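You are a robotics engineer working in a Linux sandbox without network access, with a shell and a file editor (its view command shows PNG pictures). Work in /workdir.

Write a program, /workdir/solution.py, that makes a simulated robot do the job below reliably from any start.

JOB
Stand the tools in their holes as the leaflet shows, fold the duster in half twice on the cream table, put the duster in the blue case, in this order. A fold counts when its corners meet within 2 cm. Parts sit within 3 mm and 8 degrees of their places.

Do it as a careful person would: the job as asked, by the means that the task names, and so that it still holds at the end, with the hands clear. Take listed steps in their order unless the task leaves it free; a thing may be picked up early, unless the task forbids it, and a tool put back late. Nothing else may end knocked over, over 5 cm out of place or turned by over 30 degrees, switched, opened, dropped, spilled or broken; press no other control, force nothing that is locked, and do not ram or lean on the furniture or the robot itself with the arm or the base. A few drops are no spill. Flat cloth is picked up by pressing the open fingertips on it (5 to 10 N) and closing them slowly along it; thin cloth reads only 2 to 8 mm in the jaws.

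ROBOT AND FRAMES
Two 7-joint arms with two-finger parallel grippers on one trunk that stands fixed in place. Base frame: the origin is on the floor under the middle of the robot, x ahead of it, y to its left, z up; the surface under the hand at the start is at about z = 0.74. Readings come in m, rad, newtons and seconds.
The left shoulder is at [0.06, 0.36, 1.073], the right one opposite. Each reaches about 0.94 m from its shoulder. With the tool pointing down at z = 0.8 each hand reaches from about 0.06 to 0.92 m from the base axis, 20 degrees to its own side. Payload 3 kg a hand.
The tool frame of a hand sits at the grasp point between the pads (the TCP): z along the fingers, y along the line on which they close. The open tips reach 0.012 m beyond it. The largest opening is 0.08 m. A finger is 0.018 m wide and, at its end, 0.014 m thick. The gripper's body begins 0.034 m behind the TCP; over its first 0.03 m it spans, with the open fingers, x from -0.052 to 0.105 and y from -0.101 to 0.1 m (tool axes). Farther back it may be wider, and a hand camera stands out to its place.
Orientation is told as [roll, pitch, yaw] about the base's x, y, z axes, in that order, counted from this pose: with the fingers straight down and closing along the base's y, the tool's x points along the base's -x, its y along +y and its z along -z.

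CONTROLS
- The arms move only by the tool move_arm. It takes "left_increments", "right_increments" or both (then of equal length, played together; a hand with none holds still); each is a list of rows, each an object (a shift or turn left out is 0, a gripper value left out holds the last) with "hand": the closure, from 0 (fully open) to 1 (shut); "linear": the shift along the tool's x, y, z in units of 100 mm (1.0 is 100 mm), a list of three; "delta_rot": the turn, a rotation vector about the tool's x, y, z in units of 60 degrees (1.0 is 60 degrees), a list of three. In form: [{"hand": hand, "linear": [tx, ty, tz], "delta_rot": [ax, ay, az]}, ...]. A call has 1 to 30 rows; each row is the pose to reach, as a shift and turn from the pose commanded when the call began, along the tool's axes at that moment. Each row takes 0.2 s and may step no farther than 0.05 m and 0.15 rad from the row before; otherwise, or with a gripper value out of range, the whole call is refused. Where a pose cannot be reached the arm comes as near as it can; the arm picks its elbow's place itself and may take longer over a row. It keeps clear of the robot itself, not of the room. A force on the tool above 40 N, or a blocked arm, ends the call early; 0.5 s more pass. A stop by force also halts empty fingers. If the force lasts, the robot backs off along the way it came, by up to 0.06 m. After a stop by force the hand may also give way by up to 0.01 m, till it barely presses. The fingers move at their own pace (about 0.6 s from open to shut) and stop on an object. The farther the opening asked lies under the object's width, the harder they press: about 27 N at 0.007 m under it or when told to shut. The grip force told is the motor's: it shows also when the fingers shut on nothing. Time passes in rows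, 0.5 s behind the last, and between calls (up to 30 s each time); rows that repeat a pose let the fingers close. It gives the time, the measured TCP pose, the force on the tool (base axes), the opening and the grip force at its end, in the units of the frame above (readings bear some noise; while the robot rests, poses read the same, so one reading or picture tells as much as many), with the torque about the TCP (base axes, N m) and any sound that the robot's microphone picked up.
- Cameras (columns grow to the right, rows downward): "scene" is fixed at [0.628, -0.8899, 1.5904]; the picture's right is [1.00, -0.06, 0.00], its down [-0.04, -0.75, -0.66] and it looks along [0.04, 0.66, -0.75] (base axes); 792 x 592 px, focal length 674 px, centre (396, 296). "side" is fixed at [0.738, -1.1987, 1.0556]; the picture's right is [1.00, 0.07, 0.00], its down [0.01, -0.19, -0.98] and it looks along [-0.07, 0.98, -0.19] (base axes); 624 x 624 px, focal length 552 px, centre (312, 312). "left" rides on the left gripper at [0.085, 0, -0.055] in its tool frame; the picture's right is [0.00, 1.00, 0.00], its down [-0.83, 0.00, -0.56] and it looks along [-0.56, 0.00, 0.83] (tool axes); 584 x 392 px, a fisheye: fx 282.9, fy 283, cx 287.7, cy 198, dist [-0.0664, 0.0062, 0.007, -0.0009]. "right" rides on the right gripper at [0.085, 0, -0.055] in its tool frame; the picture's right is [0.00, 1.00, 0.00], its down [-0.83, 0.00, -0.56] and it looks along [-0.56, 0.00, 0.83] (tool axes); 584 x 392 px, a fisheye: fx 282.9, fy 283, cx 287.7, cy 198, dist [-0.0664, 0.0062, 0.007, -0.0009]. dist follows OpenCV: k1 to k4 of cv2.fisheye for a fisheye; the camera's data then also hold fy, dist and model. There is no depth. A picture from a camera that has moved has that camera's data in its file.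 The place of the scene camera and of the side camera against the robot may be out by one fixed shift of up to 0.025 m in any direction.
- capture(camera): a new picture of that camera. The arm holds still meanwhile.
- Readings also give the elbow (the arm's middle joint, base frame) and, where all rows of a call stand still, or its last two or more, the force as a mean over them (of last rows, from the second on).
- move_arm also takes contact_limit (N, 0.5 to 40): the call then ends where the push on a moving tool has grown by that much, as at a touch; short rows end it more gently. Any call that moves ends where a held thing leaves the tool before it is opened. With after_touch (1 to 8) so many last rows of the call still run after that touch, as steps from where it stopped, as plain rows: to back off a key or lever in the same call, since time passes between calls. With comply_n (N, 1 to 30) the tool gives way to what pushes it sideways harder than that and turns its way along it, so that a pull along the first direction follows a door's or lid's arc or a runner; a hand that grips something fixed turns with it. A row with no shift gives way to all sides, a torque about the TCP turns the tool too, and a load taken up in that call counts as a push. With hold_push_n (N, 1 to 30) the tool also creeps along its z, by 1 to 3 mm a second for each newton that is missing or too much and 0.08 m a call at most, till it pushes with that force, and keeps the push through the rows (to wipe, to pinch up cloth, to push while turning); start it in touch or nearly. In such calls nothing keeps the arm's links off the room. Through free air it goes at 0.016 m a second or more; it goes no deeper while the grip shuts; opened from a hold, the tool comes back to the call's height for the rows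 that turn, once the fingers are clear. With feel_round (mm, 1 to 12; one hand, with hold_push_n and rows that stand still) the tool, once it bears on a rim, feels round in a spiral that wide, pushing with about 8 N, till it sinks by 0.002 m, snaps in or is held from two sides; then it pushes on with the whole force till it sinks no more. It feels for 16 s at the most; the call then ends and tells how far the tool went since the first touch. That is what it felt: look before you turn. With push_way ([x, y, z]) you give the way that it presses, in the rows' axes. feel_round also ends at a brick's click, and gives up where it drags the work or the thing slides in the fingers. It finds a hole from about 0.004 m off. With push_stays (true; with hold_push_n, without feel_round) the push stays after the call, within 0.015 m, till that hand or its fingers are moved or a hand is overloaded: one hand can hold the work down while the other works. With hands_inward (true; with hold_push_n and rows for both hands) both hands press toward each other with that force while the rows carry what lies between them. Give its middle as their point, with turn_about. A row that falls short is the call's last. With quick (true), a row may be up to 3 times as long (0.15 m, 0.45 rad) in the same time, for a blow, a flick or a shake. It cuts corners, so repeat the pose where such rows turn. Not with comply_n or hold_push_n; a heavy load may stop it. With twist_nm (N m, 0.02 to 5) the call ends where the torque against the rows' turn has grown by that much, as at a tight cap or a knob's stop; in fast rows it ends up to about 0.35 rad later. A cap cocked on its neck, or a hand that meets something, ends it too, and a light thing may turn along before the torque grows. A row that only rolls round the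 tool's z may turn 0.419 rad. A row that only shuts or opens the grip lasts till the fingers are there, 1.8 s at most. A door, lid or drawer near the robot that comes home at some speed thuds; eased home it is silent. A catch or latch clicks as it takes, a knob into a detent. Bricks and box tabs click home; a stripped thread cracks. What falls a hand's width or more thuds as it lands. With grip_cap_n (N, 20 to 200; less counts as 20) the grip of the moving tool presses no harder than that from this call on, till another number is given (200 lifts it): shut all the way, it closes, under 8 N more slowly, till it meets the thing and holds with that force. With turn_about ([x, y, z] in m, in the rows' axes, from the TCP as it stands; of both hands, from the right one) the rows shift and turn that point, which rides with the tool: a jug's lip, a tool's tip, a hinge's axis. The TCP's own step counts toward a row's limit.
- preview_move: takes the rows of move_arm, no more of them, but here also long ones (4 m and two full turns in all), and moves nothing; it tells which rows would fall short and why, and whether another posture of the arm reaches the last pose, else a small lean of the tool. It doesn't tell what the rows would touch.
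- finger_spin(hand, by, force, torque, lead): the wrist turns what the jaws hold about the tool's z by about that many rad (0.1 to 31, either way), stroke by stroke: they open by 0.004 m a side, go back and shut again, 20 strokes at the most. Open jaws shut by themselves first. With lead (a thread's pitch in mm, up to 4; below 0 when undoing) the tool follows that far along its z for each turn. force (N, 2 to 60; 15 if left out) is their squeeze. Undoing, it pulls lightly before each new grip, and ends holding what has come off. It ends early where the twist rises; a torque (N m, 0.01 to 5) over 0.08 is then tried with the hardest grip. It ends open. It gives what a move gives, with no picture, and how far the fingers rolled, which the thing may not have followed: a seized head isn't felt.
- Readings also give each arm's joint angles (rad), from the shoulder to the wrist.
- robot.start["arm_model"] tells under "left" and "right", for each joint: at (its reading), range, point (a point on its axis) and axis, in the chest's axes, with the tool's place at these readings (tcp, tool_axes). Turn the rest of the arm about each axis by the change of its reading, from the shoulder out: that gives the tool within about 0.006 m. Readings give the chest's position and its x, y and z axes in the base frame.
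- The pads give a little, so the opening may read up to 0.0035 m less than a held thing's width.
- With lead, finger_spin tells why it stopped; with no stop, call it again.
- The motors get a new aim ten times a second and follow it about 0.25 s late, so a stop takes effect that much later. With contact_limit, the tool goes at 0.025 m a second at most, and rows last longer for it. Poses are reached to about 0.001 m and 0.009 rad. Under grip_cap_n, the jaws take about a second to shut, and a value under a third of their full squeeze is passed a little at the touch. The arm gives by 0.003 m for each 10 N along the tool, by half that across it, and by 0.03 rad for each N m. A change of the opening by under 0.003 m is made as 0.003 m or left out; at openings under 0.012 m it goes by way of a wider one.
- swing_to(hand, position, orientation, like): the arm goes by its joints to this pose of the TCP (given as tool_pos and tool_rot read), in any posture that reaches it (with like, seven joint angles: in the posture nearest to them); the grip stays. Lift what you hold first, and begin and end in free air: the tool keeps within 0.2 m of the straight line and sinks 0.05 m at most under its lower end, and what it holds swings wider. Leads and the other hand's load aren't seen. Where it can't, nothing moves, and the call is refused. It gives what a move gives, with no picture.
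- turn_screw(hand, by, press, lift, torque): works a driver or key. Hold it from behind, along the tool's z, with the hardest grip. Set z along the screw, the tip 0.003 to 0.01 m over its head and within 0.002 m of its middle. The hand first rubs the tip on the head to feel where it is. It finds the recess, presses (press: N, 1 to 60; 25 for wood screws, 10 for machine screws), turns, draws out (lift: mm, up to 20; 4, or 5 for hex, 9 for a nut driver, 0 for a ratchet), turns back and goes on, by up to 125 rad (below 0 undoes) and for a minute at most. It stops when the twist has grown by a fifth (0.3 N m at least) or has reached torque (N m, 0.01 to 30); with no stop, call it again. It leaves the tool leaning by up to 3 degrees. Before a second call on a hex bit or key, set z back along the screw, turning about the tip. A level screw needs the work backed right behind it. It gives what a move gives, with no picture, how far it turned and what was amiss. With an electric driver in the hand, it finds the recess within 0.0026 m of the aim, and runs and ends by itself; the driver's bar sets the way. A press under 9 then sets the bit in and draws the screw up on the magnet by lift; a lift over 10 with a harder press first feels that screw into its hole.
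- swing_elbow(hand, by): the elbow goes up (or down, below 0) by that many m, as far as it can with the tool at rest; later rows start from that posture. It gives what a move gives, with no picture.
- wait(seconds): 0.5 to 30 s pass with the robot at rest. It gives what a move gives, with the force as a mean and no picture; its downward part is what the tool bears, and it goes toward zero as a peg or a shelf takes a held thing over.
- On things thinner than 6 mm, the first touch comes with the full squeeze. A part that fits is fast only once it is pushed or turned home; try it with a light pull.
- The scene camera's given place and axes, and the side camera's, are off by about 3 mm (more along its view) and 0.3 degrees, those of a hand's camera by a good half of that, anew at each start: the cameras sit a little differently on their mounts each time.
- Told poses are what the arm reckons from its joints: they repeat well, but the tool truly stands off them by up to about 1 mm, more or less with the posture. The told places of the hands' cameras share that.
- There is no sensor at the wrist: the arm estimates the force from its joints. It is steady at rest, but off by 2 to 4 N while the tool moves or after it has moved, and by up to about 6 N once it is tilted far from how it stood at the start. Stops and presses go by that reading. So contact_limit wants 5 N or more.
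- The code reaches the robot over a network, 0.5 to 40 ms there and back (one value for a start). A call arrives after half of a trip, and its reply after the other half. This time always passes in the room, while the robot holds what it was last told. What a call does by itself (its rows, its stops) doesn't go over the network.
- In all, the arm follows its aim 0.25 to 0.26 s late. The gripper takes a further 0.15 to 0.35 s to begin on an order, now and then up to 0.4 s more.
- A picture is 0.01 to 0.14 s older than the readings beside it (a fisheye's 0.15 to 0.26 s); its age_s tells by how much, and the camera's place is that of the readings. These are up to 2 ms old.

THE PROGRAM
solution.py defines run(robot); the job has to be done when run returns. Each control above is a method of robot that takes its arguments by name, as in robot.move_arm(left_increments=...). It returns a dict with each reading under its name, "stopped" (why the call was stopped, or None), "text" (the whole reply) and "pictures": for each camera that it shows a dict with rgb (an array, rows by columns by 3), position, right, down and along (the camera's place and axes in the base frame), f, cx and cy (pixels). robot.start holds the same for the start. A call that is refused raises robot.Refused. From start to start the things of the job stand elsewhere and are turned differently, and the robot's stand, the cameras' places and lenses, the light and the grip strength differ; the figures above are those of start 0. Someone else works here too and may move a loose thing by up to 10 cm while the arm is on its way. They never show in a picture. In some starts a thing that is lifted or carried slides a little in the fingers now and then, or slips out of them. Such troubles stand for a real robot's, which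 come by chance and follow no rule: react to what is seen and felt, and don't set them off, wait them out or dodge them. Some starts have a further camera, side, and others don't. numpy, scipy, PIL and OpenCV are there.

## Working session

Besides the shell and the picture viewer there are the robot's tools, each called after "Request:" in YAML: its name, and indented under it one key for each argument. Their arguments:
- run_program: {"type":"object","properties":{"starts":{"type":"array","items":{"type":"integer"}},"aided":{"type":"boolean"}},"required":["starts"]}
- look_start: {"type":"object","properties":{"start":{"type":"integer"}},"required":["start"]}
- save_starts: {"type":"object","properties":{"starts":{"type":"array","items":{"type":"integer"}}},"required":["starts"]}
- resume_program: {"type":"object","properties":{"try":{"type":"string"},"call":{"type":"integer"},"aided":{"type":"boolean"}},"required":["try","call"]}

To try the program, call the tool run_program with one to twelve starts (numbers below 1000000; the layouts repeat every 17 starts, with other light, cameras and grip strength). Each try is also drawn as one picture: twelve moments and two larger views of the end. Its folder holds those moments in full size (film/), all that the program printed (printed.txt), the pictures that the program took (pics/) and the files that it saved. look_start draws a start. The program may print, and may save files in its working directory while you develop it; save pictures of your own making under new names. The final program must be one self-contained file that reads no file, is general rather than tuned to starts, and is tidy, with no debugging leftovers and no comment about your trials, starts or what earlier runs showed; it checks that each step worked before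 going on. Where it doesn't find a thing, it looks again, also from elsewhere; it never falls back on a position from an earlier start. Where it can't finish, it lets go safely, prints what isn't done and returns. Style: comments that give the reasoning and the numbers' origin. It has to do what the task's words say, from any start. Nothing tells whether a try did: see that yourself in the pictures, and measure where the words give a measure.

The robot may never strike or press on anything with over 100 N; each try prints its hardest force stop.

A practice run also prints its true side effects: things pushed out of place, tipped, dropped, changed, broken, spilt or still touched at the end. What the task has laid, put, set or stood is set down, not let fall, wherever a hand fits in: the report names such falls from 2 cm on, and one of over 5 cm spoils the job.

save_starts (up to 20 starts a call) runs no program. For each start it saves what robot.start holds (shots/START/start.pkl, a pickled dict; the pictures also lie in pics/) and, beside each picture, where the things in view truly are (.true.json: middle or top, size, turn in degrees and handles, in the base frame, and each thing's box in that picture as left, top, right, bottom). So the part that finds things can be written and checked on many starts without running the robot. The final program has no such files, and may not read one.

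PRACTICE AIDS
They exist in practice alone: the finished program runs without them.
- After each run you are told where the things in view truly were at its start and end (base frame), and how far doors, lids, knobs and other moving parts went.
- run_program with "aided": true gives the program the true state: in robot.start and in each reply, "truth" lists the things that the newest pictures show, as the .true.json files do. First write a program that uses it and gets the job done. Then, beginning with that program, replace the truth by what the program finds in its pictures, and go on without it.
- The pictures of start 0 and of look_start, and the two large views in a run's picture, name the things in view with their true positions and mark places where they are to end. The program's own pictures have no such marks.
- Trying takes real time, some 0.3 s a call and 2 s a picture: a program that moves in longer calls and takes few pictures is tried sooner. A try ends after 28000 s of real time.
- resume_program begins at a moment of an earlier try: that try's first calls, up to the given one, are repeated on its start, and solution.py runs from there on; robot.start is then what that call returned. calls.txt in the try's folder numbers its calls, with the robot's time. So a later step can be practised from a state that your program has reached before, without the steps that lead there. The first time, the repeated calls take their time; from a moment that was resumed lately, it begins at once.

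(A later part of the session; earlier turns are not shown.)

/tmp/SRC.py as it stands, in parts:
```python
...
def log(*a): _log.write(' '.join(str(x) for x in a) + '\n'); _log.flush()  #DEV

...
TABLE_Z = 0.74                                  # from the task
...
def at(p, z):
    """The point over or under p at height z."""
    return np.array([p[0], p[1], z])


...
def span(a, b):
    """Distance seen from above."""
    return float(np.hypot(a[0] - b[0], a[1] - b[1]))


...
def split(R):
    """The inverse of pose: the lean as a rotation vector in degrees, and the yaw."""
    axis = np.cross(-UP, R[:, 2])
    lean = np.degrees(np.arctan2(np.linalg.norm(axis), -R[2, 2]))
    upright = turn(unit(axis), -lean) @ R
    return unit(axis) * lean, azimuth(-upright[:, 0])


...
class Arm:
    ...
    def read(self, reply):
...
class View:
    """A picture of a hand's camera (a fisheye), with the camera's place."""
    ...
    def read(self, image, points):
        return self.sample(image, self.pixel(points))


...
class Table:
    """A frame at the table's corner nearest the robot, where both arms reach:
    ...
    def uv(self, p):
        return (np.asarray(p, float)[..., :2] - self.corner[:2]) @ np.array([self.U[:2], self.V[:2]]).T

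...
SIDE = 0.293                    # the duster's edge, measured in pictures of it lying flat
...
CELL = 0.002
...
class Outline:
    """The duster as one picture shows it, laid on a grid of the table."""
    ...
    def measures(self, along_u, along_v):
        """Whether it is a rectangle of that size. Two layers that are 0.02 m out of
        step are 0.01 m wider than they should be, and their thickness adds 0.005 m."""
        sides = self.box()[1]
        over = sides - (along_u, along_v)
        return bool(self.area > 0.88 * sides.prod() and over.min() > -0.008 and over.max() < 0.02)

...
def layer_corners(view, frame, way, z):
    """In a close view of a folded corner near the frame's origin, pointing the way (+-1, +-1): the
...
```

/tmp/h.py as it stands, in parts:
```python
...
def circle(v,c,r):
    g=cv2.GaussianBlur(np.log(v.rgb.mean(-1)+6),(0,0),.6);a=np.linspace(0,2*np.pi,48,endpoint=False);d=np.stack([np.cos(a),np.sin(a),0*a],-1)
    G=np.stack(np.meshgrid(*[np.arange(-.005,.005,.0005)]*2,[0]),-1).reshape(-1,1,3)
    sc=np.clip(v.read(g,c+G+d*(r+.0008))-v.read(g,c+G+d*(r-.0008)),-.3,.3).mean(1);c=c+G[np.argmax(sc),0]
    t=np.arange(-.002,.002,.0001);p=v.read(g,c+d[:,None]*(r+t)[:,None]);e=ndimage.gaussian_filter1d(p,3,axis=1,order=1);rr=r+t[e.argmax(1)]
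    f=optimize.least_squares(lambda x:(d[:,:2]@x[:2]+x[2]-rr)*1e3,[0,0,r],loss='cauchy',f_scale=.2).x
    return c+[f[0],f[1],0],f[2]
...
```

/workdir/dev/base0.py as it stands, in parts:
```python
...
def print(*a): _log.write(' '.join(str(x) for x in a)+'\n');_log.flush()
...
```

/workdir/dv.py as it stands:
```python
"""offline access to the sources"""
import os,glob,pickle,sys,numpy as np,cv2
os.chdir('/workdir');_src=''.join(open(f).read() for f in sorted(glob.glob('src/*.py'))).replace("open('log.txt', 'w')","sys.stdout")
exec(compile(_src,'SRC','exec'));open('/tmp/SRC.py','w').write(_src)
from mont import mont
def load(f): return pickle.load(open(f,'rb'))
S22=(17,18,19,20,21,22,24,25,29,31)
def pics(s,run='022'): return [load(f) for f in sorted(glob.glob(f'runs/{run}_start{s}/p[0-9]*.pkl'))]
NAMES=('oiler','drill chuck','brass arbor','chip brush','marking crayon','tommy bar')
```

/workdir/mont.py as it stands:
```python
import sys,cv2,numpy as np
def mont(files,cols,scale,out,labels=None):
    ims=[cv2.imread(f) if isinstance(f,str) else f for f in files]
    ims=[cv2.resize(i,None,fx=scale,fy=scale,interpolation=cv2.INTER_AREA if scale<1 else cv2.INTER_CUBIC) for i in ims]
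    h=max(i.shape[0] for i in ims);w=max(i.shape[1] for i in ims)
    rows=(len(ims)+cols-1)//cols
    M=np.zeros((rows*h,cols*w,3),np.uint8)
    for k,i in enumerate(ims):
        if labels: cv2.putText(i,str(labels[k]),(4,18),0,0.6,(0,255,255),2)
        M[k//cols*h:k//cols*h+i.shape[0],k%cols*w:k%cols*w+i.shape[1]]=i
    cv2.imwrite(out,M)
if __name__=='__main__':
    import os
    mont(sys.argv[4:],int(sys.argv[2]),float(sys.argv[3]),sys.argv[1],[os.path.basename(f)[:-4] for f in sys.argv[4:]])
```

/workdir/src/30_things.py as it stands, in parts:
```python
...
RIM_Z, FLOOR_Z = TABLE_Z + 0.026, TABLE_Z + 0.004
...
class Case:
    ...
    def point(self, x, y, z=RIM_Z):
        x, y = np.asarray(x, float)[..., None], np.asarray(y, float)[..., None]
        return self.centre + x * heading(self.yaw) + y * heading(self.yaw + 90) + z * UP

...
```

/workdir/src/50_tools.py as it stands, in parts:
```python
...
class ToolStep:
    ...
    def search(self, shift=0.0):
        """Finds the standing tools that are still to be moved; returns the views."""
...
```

```bash
cd /workdir; cat tc.py; cat pz.py
```

```text
"""tc.py RUNGLOB TAGREGEX: layer_corners against the truth"""
from dv import *
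import re
ims=[];lab=[]
for f in sorted(glob.glob(f'runs/{sys.argv[1]}*/log.txt')):
    S=[eval(l.split(' ',2)[2]) for l in open(f) if l.startswith('STATE ')]
    if not S: continue
    tb=Table(S[-1]['table'][:2],S[-1]['table'][2])
    for l in open(f):
        m=re.match(r'RESULT (%s) p(\d+)'%sys.argv[2],l)
        if not m: continue
        pic,T,p,R=load(f[:-7]+'p%03d.pkl'%int(m.group(2)));v=View(pic,0.08,np.array(S[-1]['mount']),np.array(S[-1]['tint']['right'],np.float32))
        if 'duster' not in T: continue
        C=np.array(T['duster']['own_corners']);c=tb.uv(C)
        if np.ptp(c[:,0])>0.2:
            k=np.argsort(np.linalg.norm(C[:,:2]-v.position[:2],axis=1))[:2];C,c=C[k],c[k];way=np.array((1 if c[0,0]>.1 else -1,-1));z=.744
        else: incase=c[:,0].mean()>.25;way=np.array((-1,1) if incase else (1,-1));z=0.756 if incase else 0.751
        tip=way*(c*way).max(0);fr=Table(tb.point(*tip),tb.yaw)
        try: top,out=layer_corners(v,fr,way,z)
        except Setback as e: print(f,l[:30],e);continue
        n=np.arange(-.015,.05,.0003);a,b=np.meshgrid(n,n,indexing='ij');im=v.read(v.rgb,fr.point(-way[0]*a,-way[1]*b,z))[...,::-1];im=np.clip(im*170/np.median(im[120:,120:,1]),0,255).astype(np.uint8)
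        px=lambda q:tuple(int(x) for x in ((-q*way-n[0])/.0003)[::-1])
        for j,q in enumerate(C[np.argsort(C[:,2])]): cv2.circle(im,px(fr.uv(q)),2,[(0,0,255),(255,0,255),(0,160,0),(255,0,0)][j if len(C)>2 else 3*j],-1)
        cv2.drawMarker(im,px(top),(255,255,255),cv2.MARKER_CROSS,10);cv2.drawMarker(im,px(out),(0,0,0),cv2.MARKER_CROSS,10)
        ims.append(im);lab.append(f[14:-8]+' p'+m.group(2)+' t%.0f e%.0f'%(1000*np.linalg.norm(c[:,None]-c,axis=2).max(),1000*span(top,out)))
mont(ims,int(sys.argv[3]) if len(sys.argv)>3 else 8,1,'v/a.png',lab)
"""pz.py RUN:n,n,... ...: raw hand pictures with the true corners -> v/a.png"""
from dv import *
ims=[];lab=[]
for a in sys.argv[1:]:
    run,ns=a.split(':');run=glob.glob(f'runs/{run}*')[0]
    for n in ns.split(','):
        pic,T,p,R=load(f'{run}/p{int(n):03d}.pkl');v=View(pic,0.08);im=pic['rgb'][...,::-1].copy()
        for j,c in enumerate(T.get('duster',{}).get('own_corners',[])): cv2.circle(im,tuple(int(x) for x in v.pixel(c)),1,[(0,0,255),(255,0,0),(0,160,0),(255,0,255)][j],-1)
        ims.append(im[:330]);lab.append(f'{run[5:]} {n}')
mont(ims,3,1,'v/a.png',lab)
```

```bash
cd /workdir; sed -e "s/'p%03d.pkl'%int(m.group(2))/'p%03d.pkl'%(int(m.group(2))-int(os.environ.get('BACK',0)))/" -i tc.py; BACK=1 python tc.py 076_start 'closeT' 8; python -c "
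from PIL import Image;print(Image.open('/workdir/v/a.png').size)"
```

```text
(1736, 1085)
```

View /workdir/v/a.png

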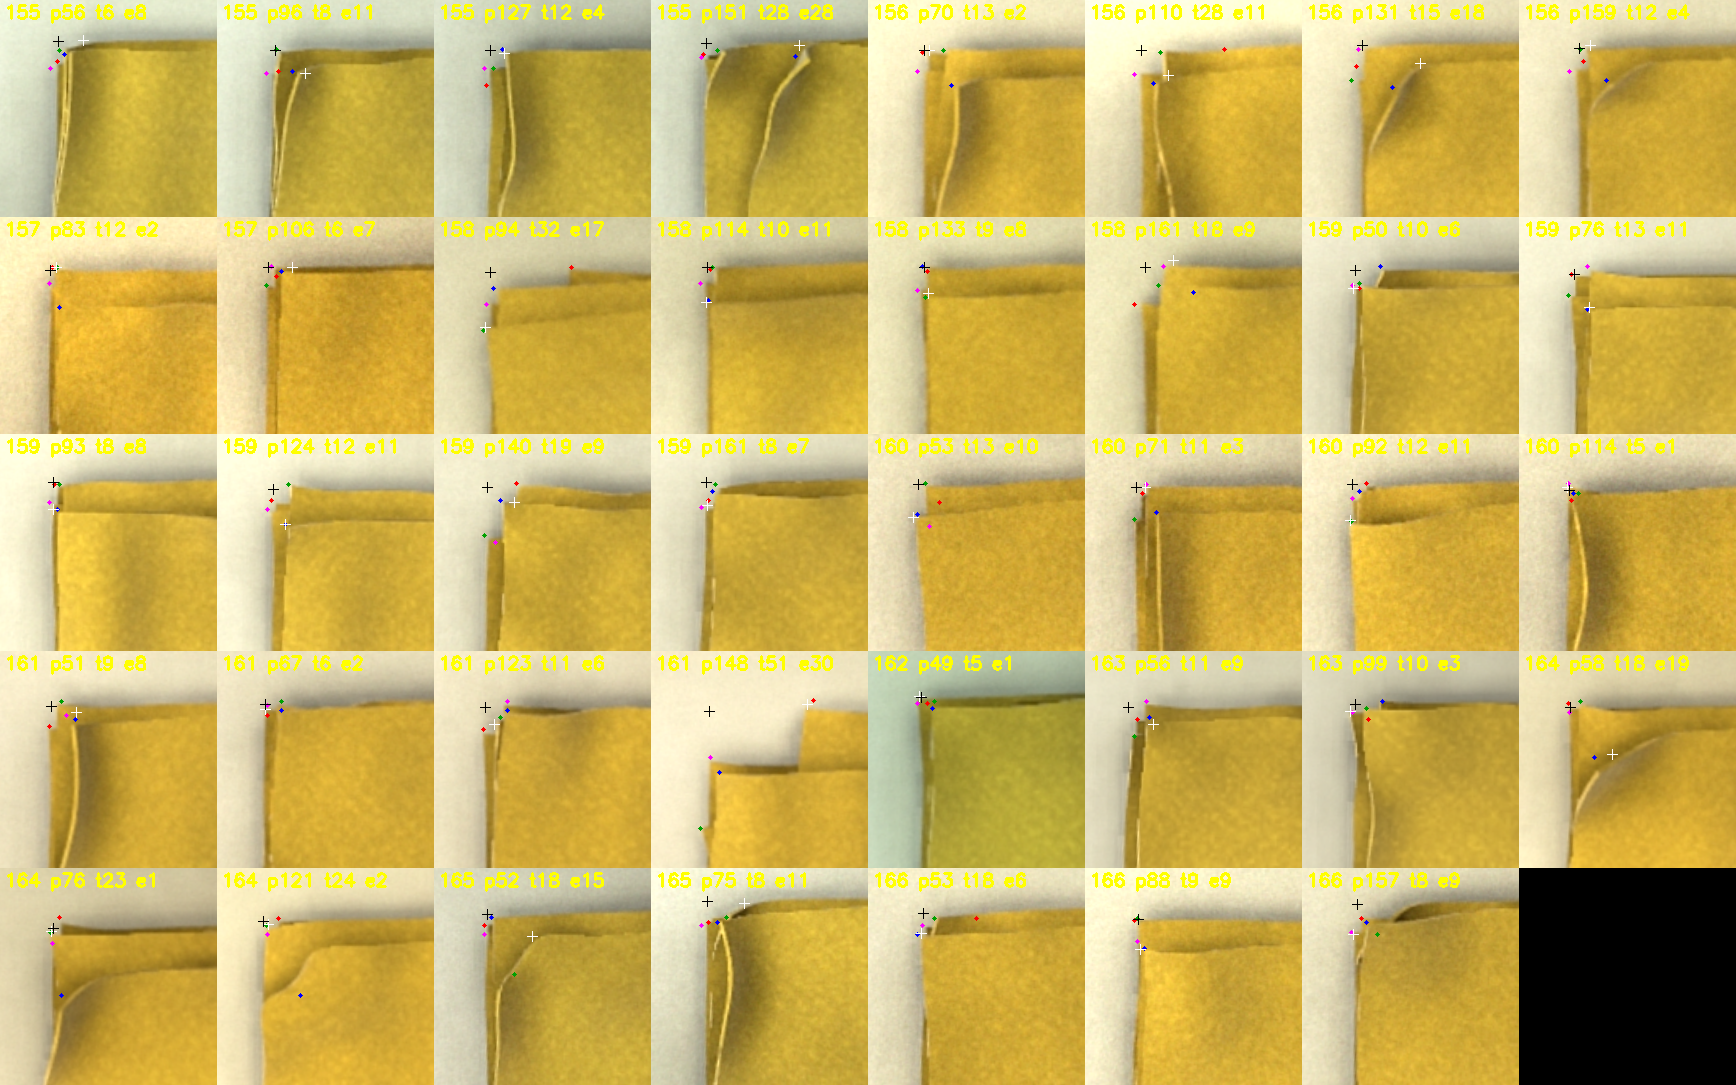

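```bash
cd /workdir; cat > hm.py <<'E'
"""dense stereo on close pairs"""
from dv import *
import re
def pairs(run,tag):
  for f in sorted(glob.glob(f'runs/{run}*/log.txt')):
    S=[eval(l.split(' ',2)[2]) for l in open(f) if l.startswith('STATE ')]
    if not S: continue
    tb=Table(S[-1]['table'][:2],S[-1]['table'][2])
    for l in open(f):
        m=re.match(r'RESULT (%s) p(\d+)'%tag,l)
        if not m or 'apart' not in l: continue
        n=int(m.group(2));vs=[]
        for k in (n-1,n):
            pic,T,p,R=load(f[:-7]+'p%03d.pkl'%k);vs.append(View(pic,0.08,np.array(S[-1]['mount']),np.array(S[-1]['tint']['right'],np.float32)))
        C=np.array(T['duster']['own_corners']);c=tb.uv(C)
        if np.ptp(c[:,0])>0.2:
            k=np.argsort(np.linalg.norm(C[:,:2]-vs[0].position[:2],axis=1))[:2];C,c=C[k],c[k];way=np.array((1 if c[0,0]>.1 else -1,-1));g=TABLE_Z;z=g+.005
        else: incase=c[:,0].mean()>.25;way=np.array((-1,1) if incase else (1,-1));g=FLOOR_Z if incase else TABLE_Z;z=g+.01
        fr=Table(vs[0].position,tb.yaw)
        yield f[14:-8]+' p%d'%n,vs,fr,way,g,z,C,l
def relief(vs,fr,way,g):
    n=np.arange(-.01,.045,.0005);a,b=np.meshgrid(n,n,indexing='ij');hs=np.arange(0,.036,.0007)
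    tex=[]
    for v in vs:
        s=np.log(v.rgb[...,:2].sum(-1)+12);tex.append(np.clip(cv2.GaussianBlur(s,(0,0),0.9)-cv2.GaussianBlur(s,(0,0),3),-.02,.02))
    G=lambda x:cv2.GaussianBlur(x,(0,0),6)
    cost=[]
    for h in hs:
        P=fr.point(-way[0]*a,-way[1]*b,g+h);x,y=(v.read(t,P) for v,t in zip(vs,tex))
        cost.append(G(x*y)/np.sqrt(G(x*x)*G(y*y)+1e-12))
    cost=np.array(cost);return n,hs[cost.argmax(0)],cost.max(0)
if __name__=='__main__':
  ims=[];lab=[]
  for name,vs,fr,way,g,z,C,l in pairs(sys.argv[1],sys.argv[2]):
    n,H,Q=relief(vs,fr,way,g)
    a,b=np.meshgrid(n,n,indexing='ij');cloth=vs[0].read(vs[0].features[1],fr.point(-way[0]*a,-way[1]*b,z))<-.35
    im=cv2.applyColorMap(np.clip(H/.035*255,0,255).astype(np.uint8),cv2.COLORMAP_JET);im[(Q<.4)|~cloth]=128;im=cv2.resize(im,None,fx=2,fy=2,interpolation=0)
    px=lambda q:tuple(int(x) for x in ((-q*way-n[0])/.00025)[::-1])
    for q in C: cv2.circle(im,px(fr.uv(q)),3,(0,0,0),-1)
    ims.append(im);lab.append(name+' h%.0f'%(1000*(C[:,2].max()-g)))
  mont(ims,8,1,'v/a.png',lab)
E
python hm.py 076_start closeT
```

```text
(no output)
```

View /workdir/v/a.png

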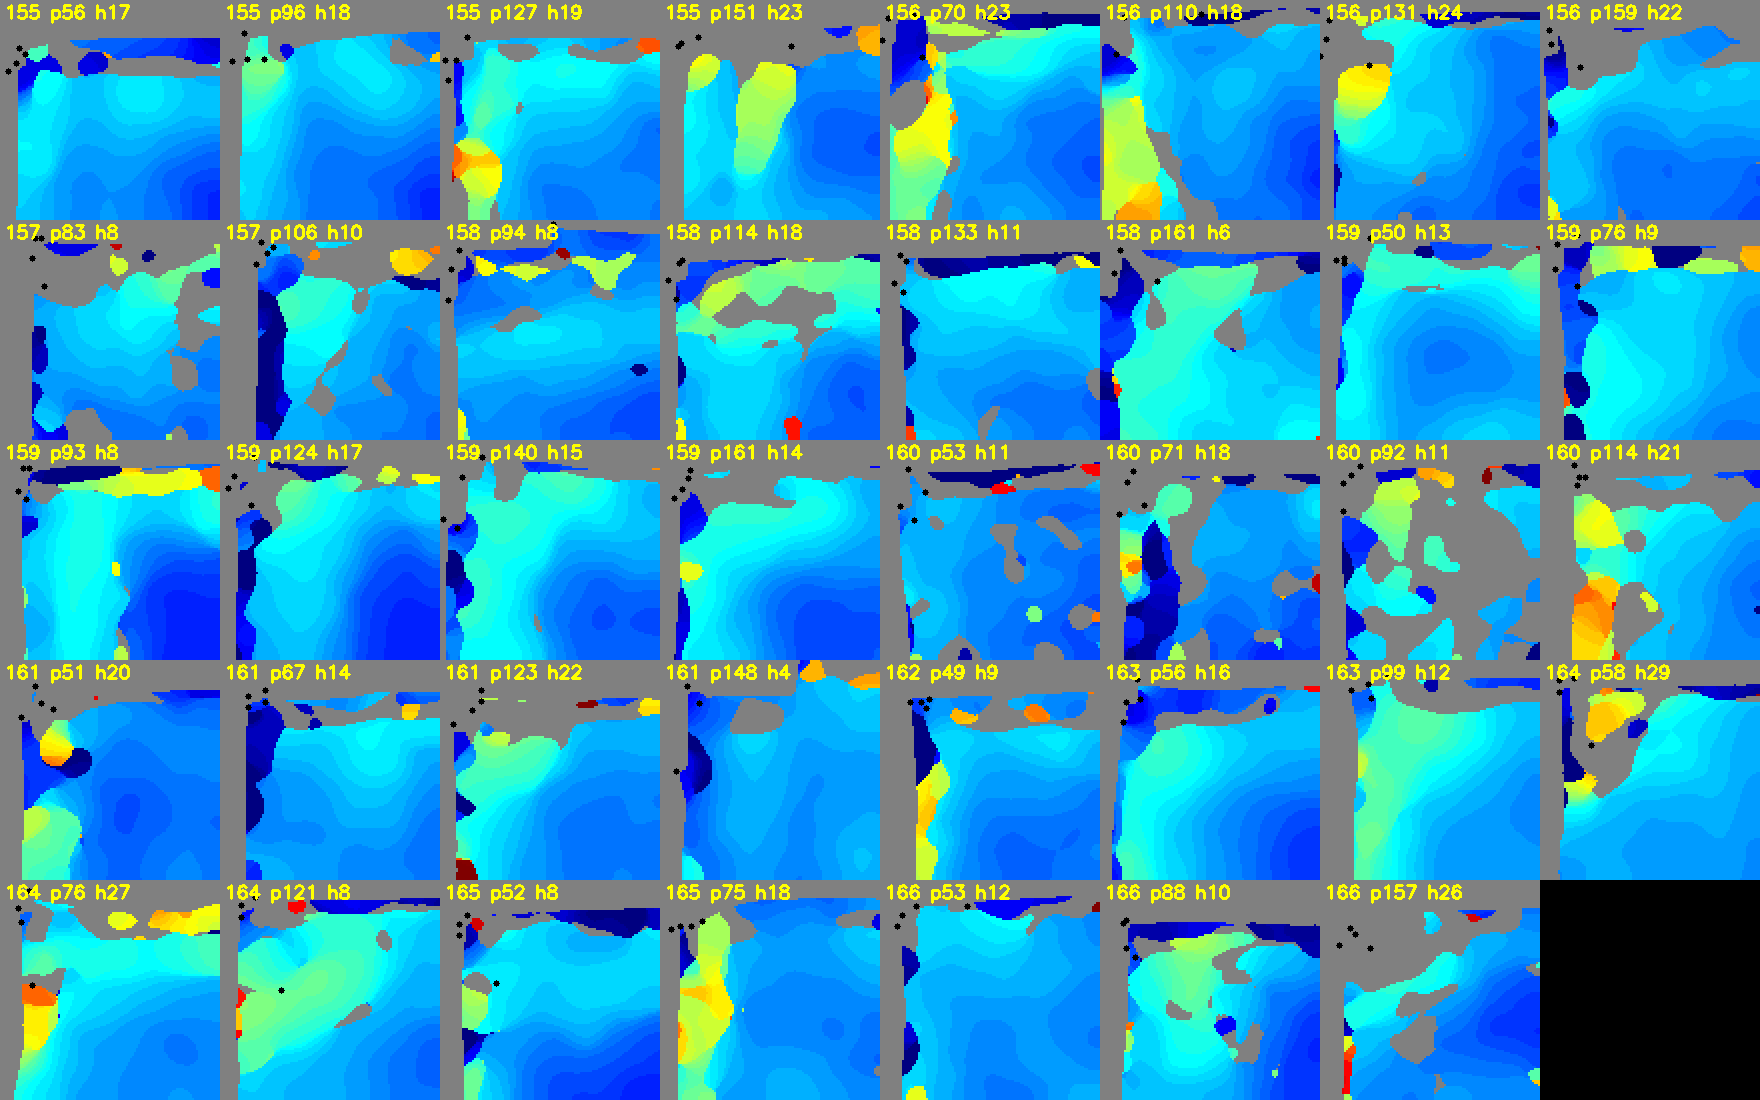

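```bash
cd /workdir; cat > /tmp/a.py <<'E'
import re,glob
for f in sorted(glob.glob('runs/076*/log.txt')):
    out=[];L=open(f).read().split('ROUND')[1:]
    for r in L:
        a=re.search(r'look area (\S+)',r);a=a[1][2:] if a and a[1][0]=='0' else 'FF'
        k='F' if 'RESULT fold1' in r else 'e' if '\nedge' in r else 'm' if len(re.findall(' pinch ',r))>1 and 'pinch left' in r else 'p'
        s=re.search('SETBACK (.*)',r);s=s[1] if s else ''
        t={'first fold is':'1s','after the first':'1c','stand out':'so','plain square':'2s','after the second':'2c','in the case':'cc','not hold':'x','should':'!','behind':'b'}
        out.append(a+k+next((v for q,v in t.items() if q in s),'')+('|' if k=='F' else ''))
    print(f[14:17],' '.join(out))
E
python - < /tmp/a.py; for s in $(seq 155 166); do stat -c '%y' runs/076_start$s/log.txt | cut -c12-19 | tr '\n' ' '; done
```

```text
155 07p 28e 41e FFe FFe FFe FFF2c| 27e 41e 87e FFF2s| 24p 17p 16p 17p 26e 40e 48e 78e 79e 74e FFF1c| 52e FFF2c| 27p 14p 15p 34e 62e 61e 41e 48e 46e 48e 46e 57e 77e 96e 99F1s| 51e 45e 77e 97F2c| 24p 19p 17p 14p 20e 22p 21p 28e 68e 75e 99e 99e 99F2c| 24p 29e 34e 69e
156 07p 23e 39e 89e 97F2s| 23p 15p 14p 14p 28e 36e 43e 70e 98Fcc| 25p 26e 37e 99F2s| 23p 33e 46e 85e 89e FFe FFF1c| 51e 91F2c| 27p 16p 19p 15p 19p 25e 38e 49e 87e 89e FFF2c| 24p 17p 22p 19p 16p 19p 21e 36e 30e 30e 34e 34e 61e 87e 92e 83e FFFcc| 25p 29e 46e 89e 99F1c|
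157 08p 25p 26e 76e 98F2s| 24p 17p 23e 25e 29e 34p 31e 39e 65e 78e 94F1c| 51e FFF1c| 51e 60e 87e 98Fcc| 26p 34e 47e 46e 69e 94e 93e FFF|
158 07p 23e 76e 95F2s| 23p 15p 27e 41e 69e 99F2s| 23p 15p 17p 19p 26e 28e 23e 59e 72e 98F1c| 51e 59e 83e 94F1c| 51e FFF2c| 25p 26p 20px 20p 26e 57e 68ex 68e FFF2c| 24px 24p 16p 18p 34e 72e 99F2c| 24p 14p 15p 21p 12p 24e 38e 46e 71e 99F1c| 50e 51e 64e 99Fcc| 25p 17p 29e 51e
159 05p 20e 28e 51e 80e FFF2c| 27p 15p 17p 20e 30e 69e 91F1s| 49e FFF1c| 52e FFF2c| 24p 16p 19e 31e 51e 80e 99F2c| 25p 18p 19e 62e 83e 91e FFF1c| 52e 51e 58e FFF1c| 52e 62e 86e 99F2c| 26p 24e 33e 44e 73e 97F2c| 28e 41e 36e 49e 50e FFF1c| 49e FFF2c| 27p 18p 16p 18p 18p 19ex 20p
160 07p 17p 30e 33e 44e 85e 95e 98F2c| 24p 17p 19e 30p 30e 49e 92e 99Fcc| 25p 27e 46e 42e 79e 96F2c| 25p 20ex 22e 25p 22e 47e 44e 45e 77e 81e 98F|
161 08p 22p 27e 38e 45e 82e 98Fx| 26e 41e 42e 70e 98F!| 26ex 30e 57e 58e 99Fso| 49e 99F1c| 51e FFF1c| 50e FFFso| 50e FFFso| 49e 99F1c| 51e FFF1c| 50e FFFcc| 26p 31e 60e 98F1c| 51e FFF2c| 28p 19p 22e 27p 27e 41e 41e 71e 95e FFF2s| 22p 17p 19p 19ex 19ex 19p 22p 30e 40e 53e 51e 43e 41e
162 08p 19p 26e 85e FFF|
163 05p 17p 30e 54ex 25e 41e 43e 41e 73e FFe FFFcc| 26p 18p 29e 37e 62e 99F2s| 23p 16p 16px 16p 27e 48e 49e 33e 43e 90e 98F|
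164 07p 12p 28e 31e 41e 57e 61ex 55e 52e 62e 73e FFF2c| 25p 17p 18p 29e 35e 72e 79e FFFcc| 27p 26e 21e 47e 89ex 89F1c| 51e FFF2s| 23p 18p 18p 31e 31e 45e 64e 73e 99e 99F|
165 11p 25e 50e 74e 81e 83e FFF2c| 25px 25px 25p 20p 21px 21px 21p 21p 26e 44e 69e 81e FFF|
166 06p 24e 44e 93F1s| 49e FFF2c| 26e 40e 79e FFF1c| 52e 53e 60e FFF1c| 52e 99F1c| 51e 60e 64e 99F2c| 25p 15p 17p 24e 29p 20e 54e 58e 61e 76e 81e 99e! FFe 90Fso| 50e 99F1c| 50e 58e 60e 99Fso| 50e 53e 60e FFFso| 50e 49e 62e 96F1c| 51e 53e 64e 99Fso| 50e 62e 68e FFF2c| 26px 25p 17p 18e
13:46:24 13:46:49 13:17:27 13:44:10 13:47:41 13:18:46 13:49:09 12:49:35 13:15:32 13:24:30 13:02:19 13:44:55 
```

```bash
cd /workdir; cat > wd.py <<'E'
"""strip width at the ends against the true offsets"""
from dv import *
import re
R=[]
for f in sorted(glob.glob('runs/07[26]*/log.txt')):
    S=[eval(l.split(' ',2)[2]) for l in open(f) if l.startswith('STATE ')]
    if not S: continue
    tb=Table(S[-1]['table'][:2],S[-1]['table'][2])
    for l in open(f):
        m=re.match(r'RESULT fold1 p(\d+)',l)
        if not m: continue
        pic,T,p,_=load(f[:-7]+'p%03d.pkl'%int(m[1]));v=View(pic,0.08,np.array(S[-1]['mount']),np.array(S[-1]['tint']['right'],np.float32))
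        o=Outline(v,tb)
        if not o.measures(SIDE,SIDE/2): continue
        C=np.array(T['duster']['own_corners']);c=np.c_[tb.uv(C),C[:,2]-TABLE_Z]*1000;c=c[np.argsort(c[:,0])]
        u=o.points[:,0];w=lambda a,b:(np.mean([np.ptp(o.points[abs(u-x)<.0011,1]) for x in np.arange(a,b,.002)])+CELL)*1000
        hi,lo=u.max(),u.min();far=c[2:][np.argsort(c[2:,1])]
        R.append((f[14:17],m[1],w(hi-.03,hi-.012),w(hi-.07,hi-.04),w(.1,.16),w(lo+.04,lo+.07),w(lo+.012,lo+.03),far[1,1]-far[0,1],far[0,2],far[1,2],abs(c[0,1]-c[1,1]),far[1,0]-far[0,0]))
for r in sorted(R,key=lambda r:-r[7]): 
    if r[7]>5: print(r[0],r[1],'w far %.0f %.0f mid %.0f near %.0f %.0f | dv %.0f zfront %.0f zback %.0f | near dv %.0f | du %.0f'%r[2:])
A=np.array([r[2:] for r in R if r[7]<=5]);print(len(A),np.percentile(A[:,:5],[0,10,50,90,100],axis=0).round())
E
python wd.py
```

```text
155 82 w far 159 162 mid 152 near 150 150 | dv 42 zfront 3 zback 10 | near dv 1 | du 13
158 85 w far 151 153 mid 153 near 150 149 | dv 31 zfront 4 zback 1 | near dv 2 | du 7
156 101 w far 145 152 mid 151 near 148 151 | dv 31 zfront 1 zback 4 | near dv 2 | du 4
158 152 w far 145 147 mid 147 near 148 150 | dv 17 zfront 9 zback 9 | near dv 3 | du -3
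166 44 w far 149 146 mid 147 near 150 152 | dv 16 zfront 4 zback 1 | near dv 7 | du 0
159 147 w far 145 145 mid 141 near 147 150 | dv 15 zfront 1 zback 7 | near dv 2 | du 1
127 54 w far 149 144 mid 146 near 149 146 | dv 14 zfront 1 zback 1 | near dv 2 | du 0
161 103 w far 148 148 mid 148 near 148 151 | dv 14 zfront 1 zback 5 | near dv 1 | du 9
161 80 w far 149 148 mid 148 near 148 152 | dv 13 zfront 1 zback 7 | near dv 3 | du 8
134 44 w far 149 149 mid 148 near 149 154 | dv 12 zfront 1 zback 18 | near dv 27 | du -6
159 131 w far 151 151 mid 147 near 148 149 | dv 11 zfront 13 zback 10 | near dv 4 | du -5
159 62 w far 148 150 mid 148 near 149 153 | dv 11 zfront 4 zback 5 | near dv 1 | du 8
156 80 w far 135 139 mid 147 near 147 150 | dv 8 zfront 8 zback 6 | near dv 0 | du -5
123 66 w far 149 150 mid 150 near 148 148 | dv 8 zfront 19 zback 5 | near dv 0 | du -8
161 114 w far 148 150 mid 148 near 148 149 | dv 7 zfront 1 zback 7 | near dv 4 | du 7
161 139 w far 151 150 mid 153 near 161 160 | dv 6 zfront 8 zback 2 | near dv 28 | du 22
156 96 w far 149 149 mid 147 near 147 148 | dv 6 zfront 2 zback 19 | near dv 1 | du -13
163 90 w far 151 151 mid 145 near 147 151 | dv 6 zfront 10 zback 6 | near dv 3 | du -4
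124 42 w far 152 151 mid 146 near 147 147 | dv 6 zfront 2 zback 1 | near dv 0 | du -1
164 88 w far 148 149 mid 147 near 148 148 | dv 6 zfront 8 zback 21 | near dv 4 | du -1
74 [[147. 147. 138. 146. 135.]
 [149. 149. 147. 147. 143.]
 [151. 150. 149. 148. 149.]
 [152. 152. 150. 150. 151.]
 [153. 153. 153. 152. 153.]]
```

```bash
cd /workdir; cat > /tmp/a.py <<'E'
from hm import *
rows=[]
for name,vs,fr,way,g,z,C,l in pairs('076_start','closeS'):
    c=fr.uv(C);k=np.argsort(c[:,1]);rows.append((span(*C),name,vs,fr,way,g,z,C,l))
rows.sort(key=lambda r:-r[0]);rows=rows[:20]+rows[-20::5]
ims=[];lab=[]
for d,name,vs,fr,way,g,z,C,l in rows:
    n,H,Q=relief(vs,fr,way,g)
    a,b=np.meshgrid(n,n,indexing='ij');P=fr.point(-way[0]*a,-way[1]*b,z);cloth=vs[0].read(vs[0].features[1],P)<-.35
    im=cv2.applyColorMap(np.clip(H/.025*255,0,255).astype(np.uint8),cv2.COLORMAP_JET);im[(Q<.4)|~cloth]=128
    o=vs[0].read(vs[0].rgb,P)[...,::-1];o=np.clip(o*170/np.median(o[70:,70:,1]),0,255).astype(np.uint8)
    for im in (o,im):
        im=cv2.resize(im,None,fx=2,fy=2);px=lambda q:tuple(int(x) for x in ((-q*way-n[0])/.00025)[::-1])
        for q,col in zip(C[np.argsort(C[:,2])],((0,0,255),(0,0,0))): cv2.circle(im,px(fr.uv(q)),3,col,-1)
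        ims.append(im);lab.append(name+' d%.0f h%.0f'%(d*1000,1000*(C[:,2].max()-g)) if len(ims)%2 else l[l.index('apart'):l.index('pairs')])
mont(ims,8,1,'v/a.png',lab)
E
python - < /tmp/a.py
```

```text
(no output)
```

View /workdir/v/a.png

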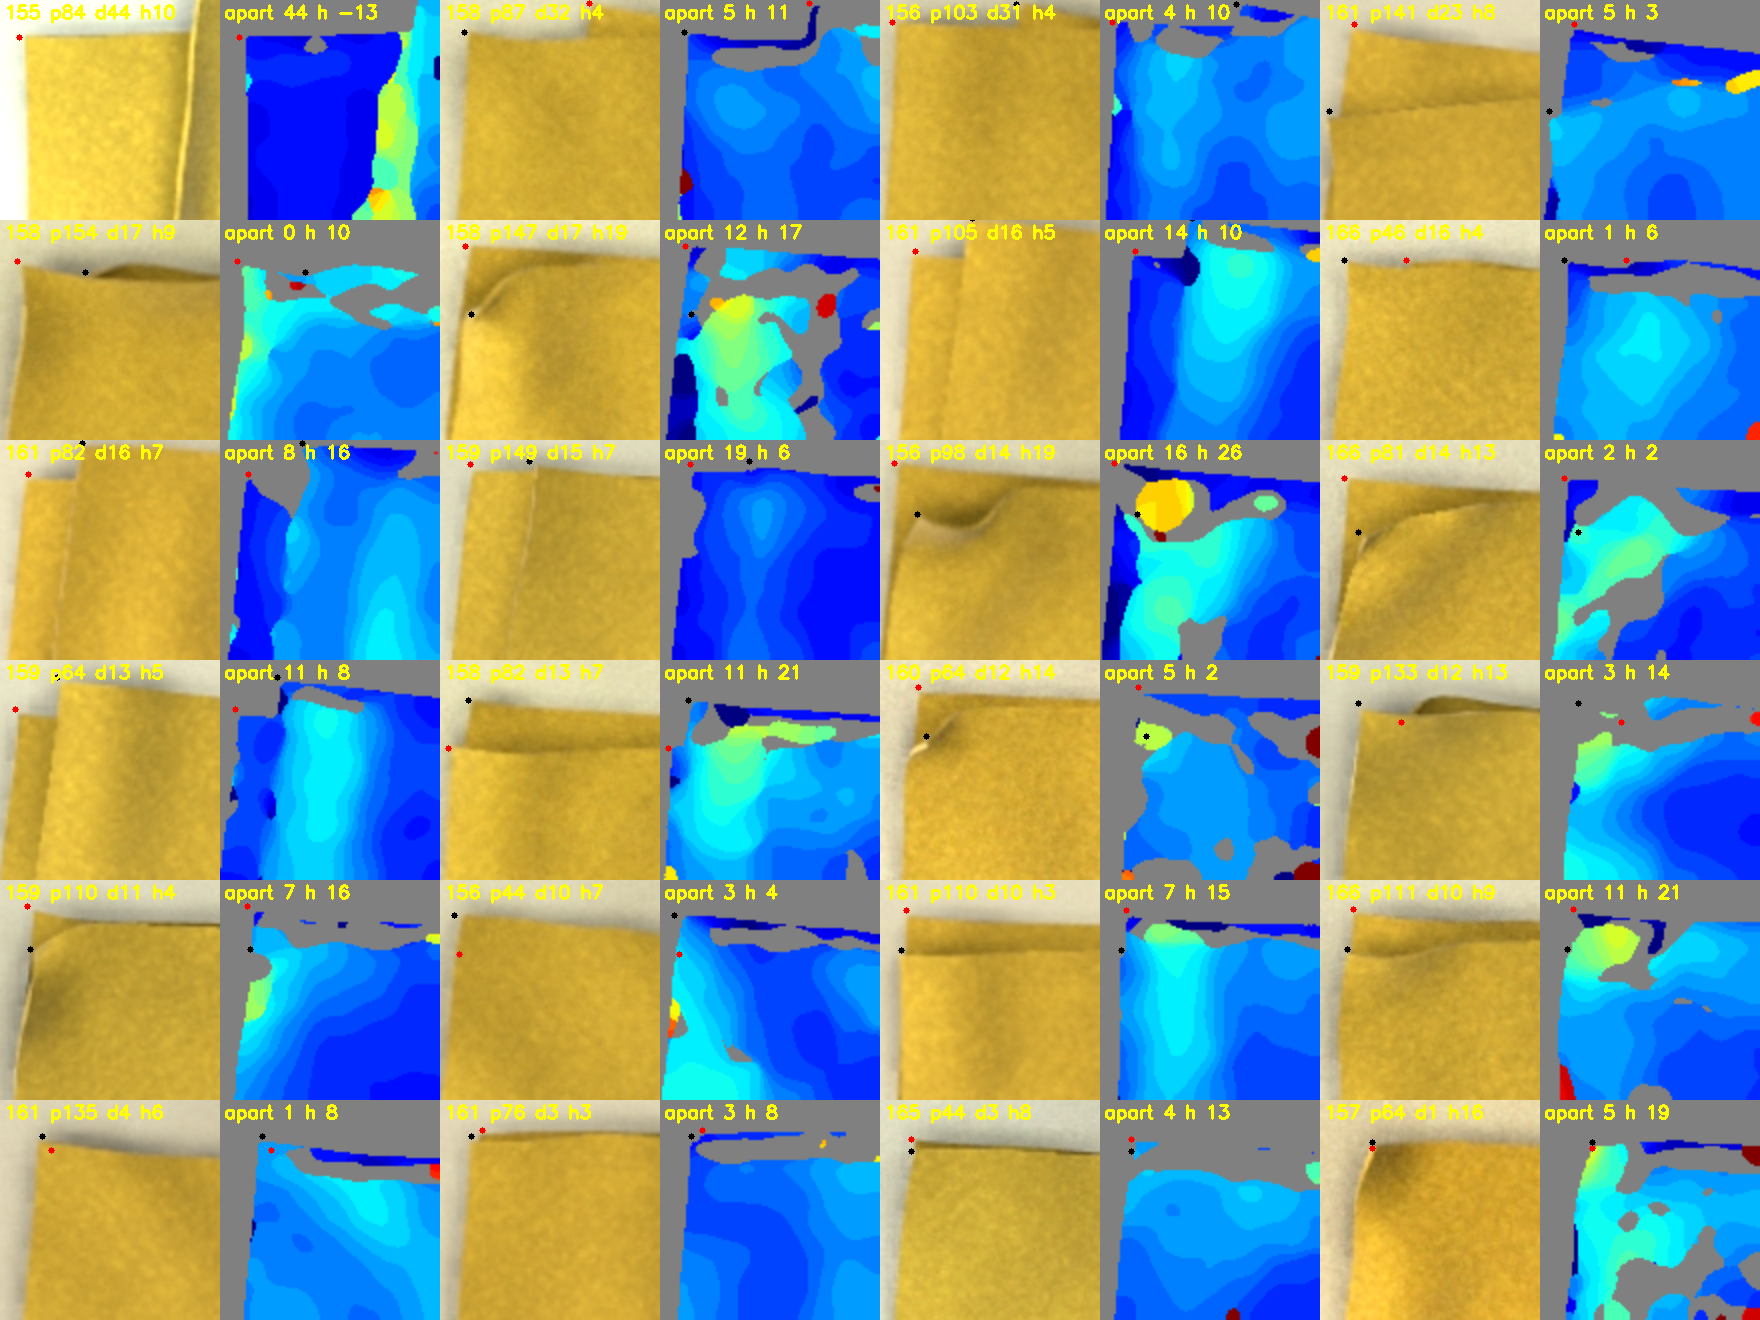

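```bash
cd /workdir; cat > cs.py <<'E'
"""cache of vertical close views -> /tmp/cs.pkl"""
from dv import *
import re
out=[]
for f in sorted(sum((glob.glob(f'runs/{r}*/log.txt') for r in sys.argv[1:]),[])):
    S=[eval(l.split(' ',2)[2]) for l in open(f) if l.startswith('STATE ')]
    if not S: continue
    tb=Table(S[-1]['table'][:2],S[-1]['table'][2])
    for l in open(f):
        m=re.match(r'RESULT close([STC]) p(\d+)',l)
        if not m: continue
        n=int(m[2])-('apart' in l);g=re.search(r' first p(\d+)',l);n=int(g[1]) if g else n
        pic,T,p,R=load(f[:-7]+'p%03d.pkl'%n)
        if 'duster' not in T: continue
        v=View(pic,0.08,np.array(S[-1]['mount']),np.array(S[-1]['tint']['right'],np.float32))
        C=np.array(T['duster']['own_corners']);c=tb.uv(C)
        if m[1]=='S':
            k=np.argsort(np.linalg.norm(C[:,:2]-v.position[:2],axis=1))[:2];C,c=C[k],c[k];way=np.array((1 if c[0,0]>.1 else -1,-1));z=.745
        else: way=np.array((-1,1) if m[1]=='C' else (1,-1));z=0.754 if m[1]=='C' else 0.75
        tip=way*(c*way).max(0)
        if span(tb.point(*tip),v.position)>0.04: continue
        fr=Table(tb.point(*tip),tb.yaw);I=np.meshgrid(*[np.arange(-0.015, 0.066, 0.0005)] * 2, indexing='ij');P=fr.point(-way[0]*I[0],-way[1]*I[1],z)
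        try: top,o=layer_corners(v,fr,way,z);old=span(top,o)
        except Setback: old=1
        out.append(dict(name=f[5:8]+'/'+f[14:17]+' p%d'%n,kind=m[1]+('n' if m[1]=='S' and way[0]<0 else ''),rgb=v.read(v.rgb,P),blue=v.read(v.features[1],P),C=np.c_[-way*fr.uv(C),C[:,2]],old=old))
pickle.dump(out,open('/tmp/cs.pkl','wb'));print(len(out),{k:sum(o['kind']==k for o in out) for k in ('S','Sn','T','C')})
E
python cs.py 069 072 076
cat > qq.py <<'E'
from dv import *
D=pickle.load(open('/tmp/cs.pkl','rb'));n=np.arange(-0.015, 0.066, 0.0005);A,B=np.meshgrid(n,n,indexing='ij')
def edges(d,LEN=16):
    shade=np.log(d['rgb'].sum(-1)+12);cloth=d['blue']<-.35
    g=[ndimage.gaussian_filter(shade,1.3,order=o) for o in ((1,0),(0,1))]
    g=[x-ndimage.median_filter(x,size=s) for x,s in zip(g,((15,1),(1,15)))]
    inner=cloth&(A>.02)&(B>.02);E=0;t=np.arange(-LEN/2,LEN/2+.1,.5)
    for a in np.radians(np.arange(0,180,10)):
        k=np.zeros((LEN+3,LEN+3),np.float32);np.add.at(k,(np.round(LEN/2+1-t*np.sin(a)).astype(int),np.round(LEN/2+1+t*np.cos(a)).astype(int)),1/len(t))
        E=np.maximum(E,abs(cv2.filter2D(g[0]*np.cos(a)+g[1]*np.sin(a),-1,k)))
    return E,cloth,np.median(E[inner])
def est(d,K=2.5,T=0.008,LEN=16):
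    E,cloth,s=d.setdefault(('E',LEN),None) or edges(d,LEN);d['E',LEN]=E,cloth,s
    near=cloth&(A<.035)&(B<.035)
    if near.sum()<400: return 1,np.zeros(2),np.zeros(2),~cloth
    o=np.array([np.percentile(x[near],.5) for x in (A,B)]);a,b=A-o[0],B-o[1]
    bad=((E>max(T,K*s))|~cloth)&(np.maximum(a,b)<.045)&(a+b<.06)
    quiet=~np.logical_or.accumulate(np.logical_or.accumulate(bad[::-1,::-1],0),1)[::-1,::-1]
    dist=np.where(quiet,np.hypot(np.maximum(a-.002,0),np.maximum(b-.002,0)),9);k=np.unravel_index(dist.argmin(),dist.shape)
    return dist[k],np.array([A[k],B[k]])-.002,o,bad
def true(d): c=d['C'];return np.linalg.norm(c[:,None,:2]-c[:,:2],axis=2).max()
if __name__=='__main__':
  ims=[];lab=[]
  for d in sorted((d for d in D if d['kind'] in sys.argv[1].split(',')),key=true)[eval(sys.argv[2])]:
    e,top,o,bad=est(d);im=d['rgb'][...,::-1];im=np.clip(im*170/np.median(im[80:,80:,1]),0,255).astype(np.uint8);im[bad&d['E',16][1]]=(im[bad&d['E',16][1]]*.6+[90,0,0]).astype(np.uint8)
    im=cv2.resize(im[20:130,20:130],None,fx=1.6,fy=1.6);px=lambda q:tuple(int(x) for x in ((q[:2]+.005)/.0005*1.6)[::-1])
    for j,q in enumerate(d['C'][np.argsort(d['C'][:,2])]): cv2.circle(im,px(q),2,[(0,0,255),(255,0,255),(0,160,0),(255,0,0)][j if len(d['C'])>2 else 3*j],-1)
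    cv2.drawMarker(im,px(top),(255,255,255),cv2.MARKER_CROSS,10);ims.append(im);lab.append(d['name'][4:].replace(' p',':')+' %.0f e%.0f o%.0f'%(1000*true(d),1000*e,1000*d['old']))
  mont(ims,10,1,'v/a.png',lab)
E
python qq.py T,C 'slice(-70,None)'
```

```text
258 {'S': 94, 'Sn': 77, 'T': 57, 'C': 30}
```

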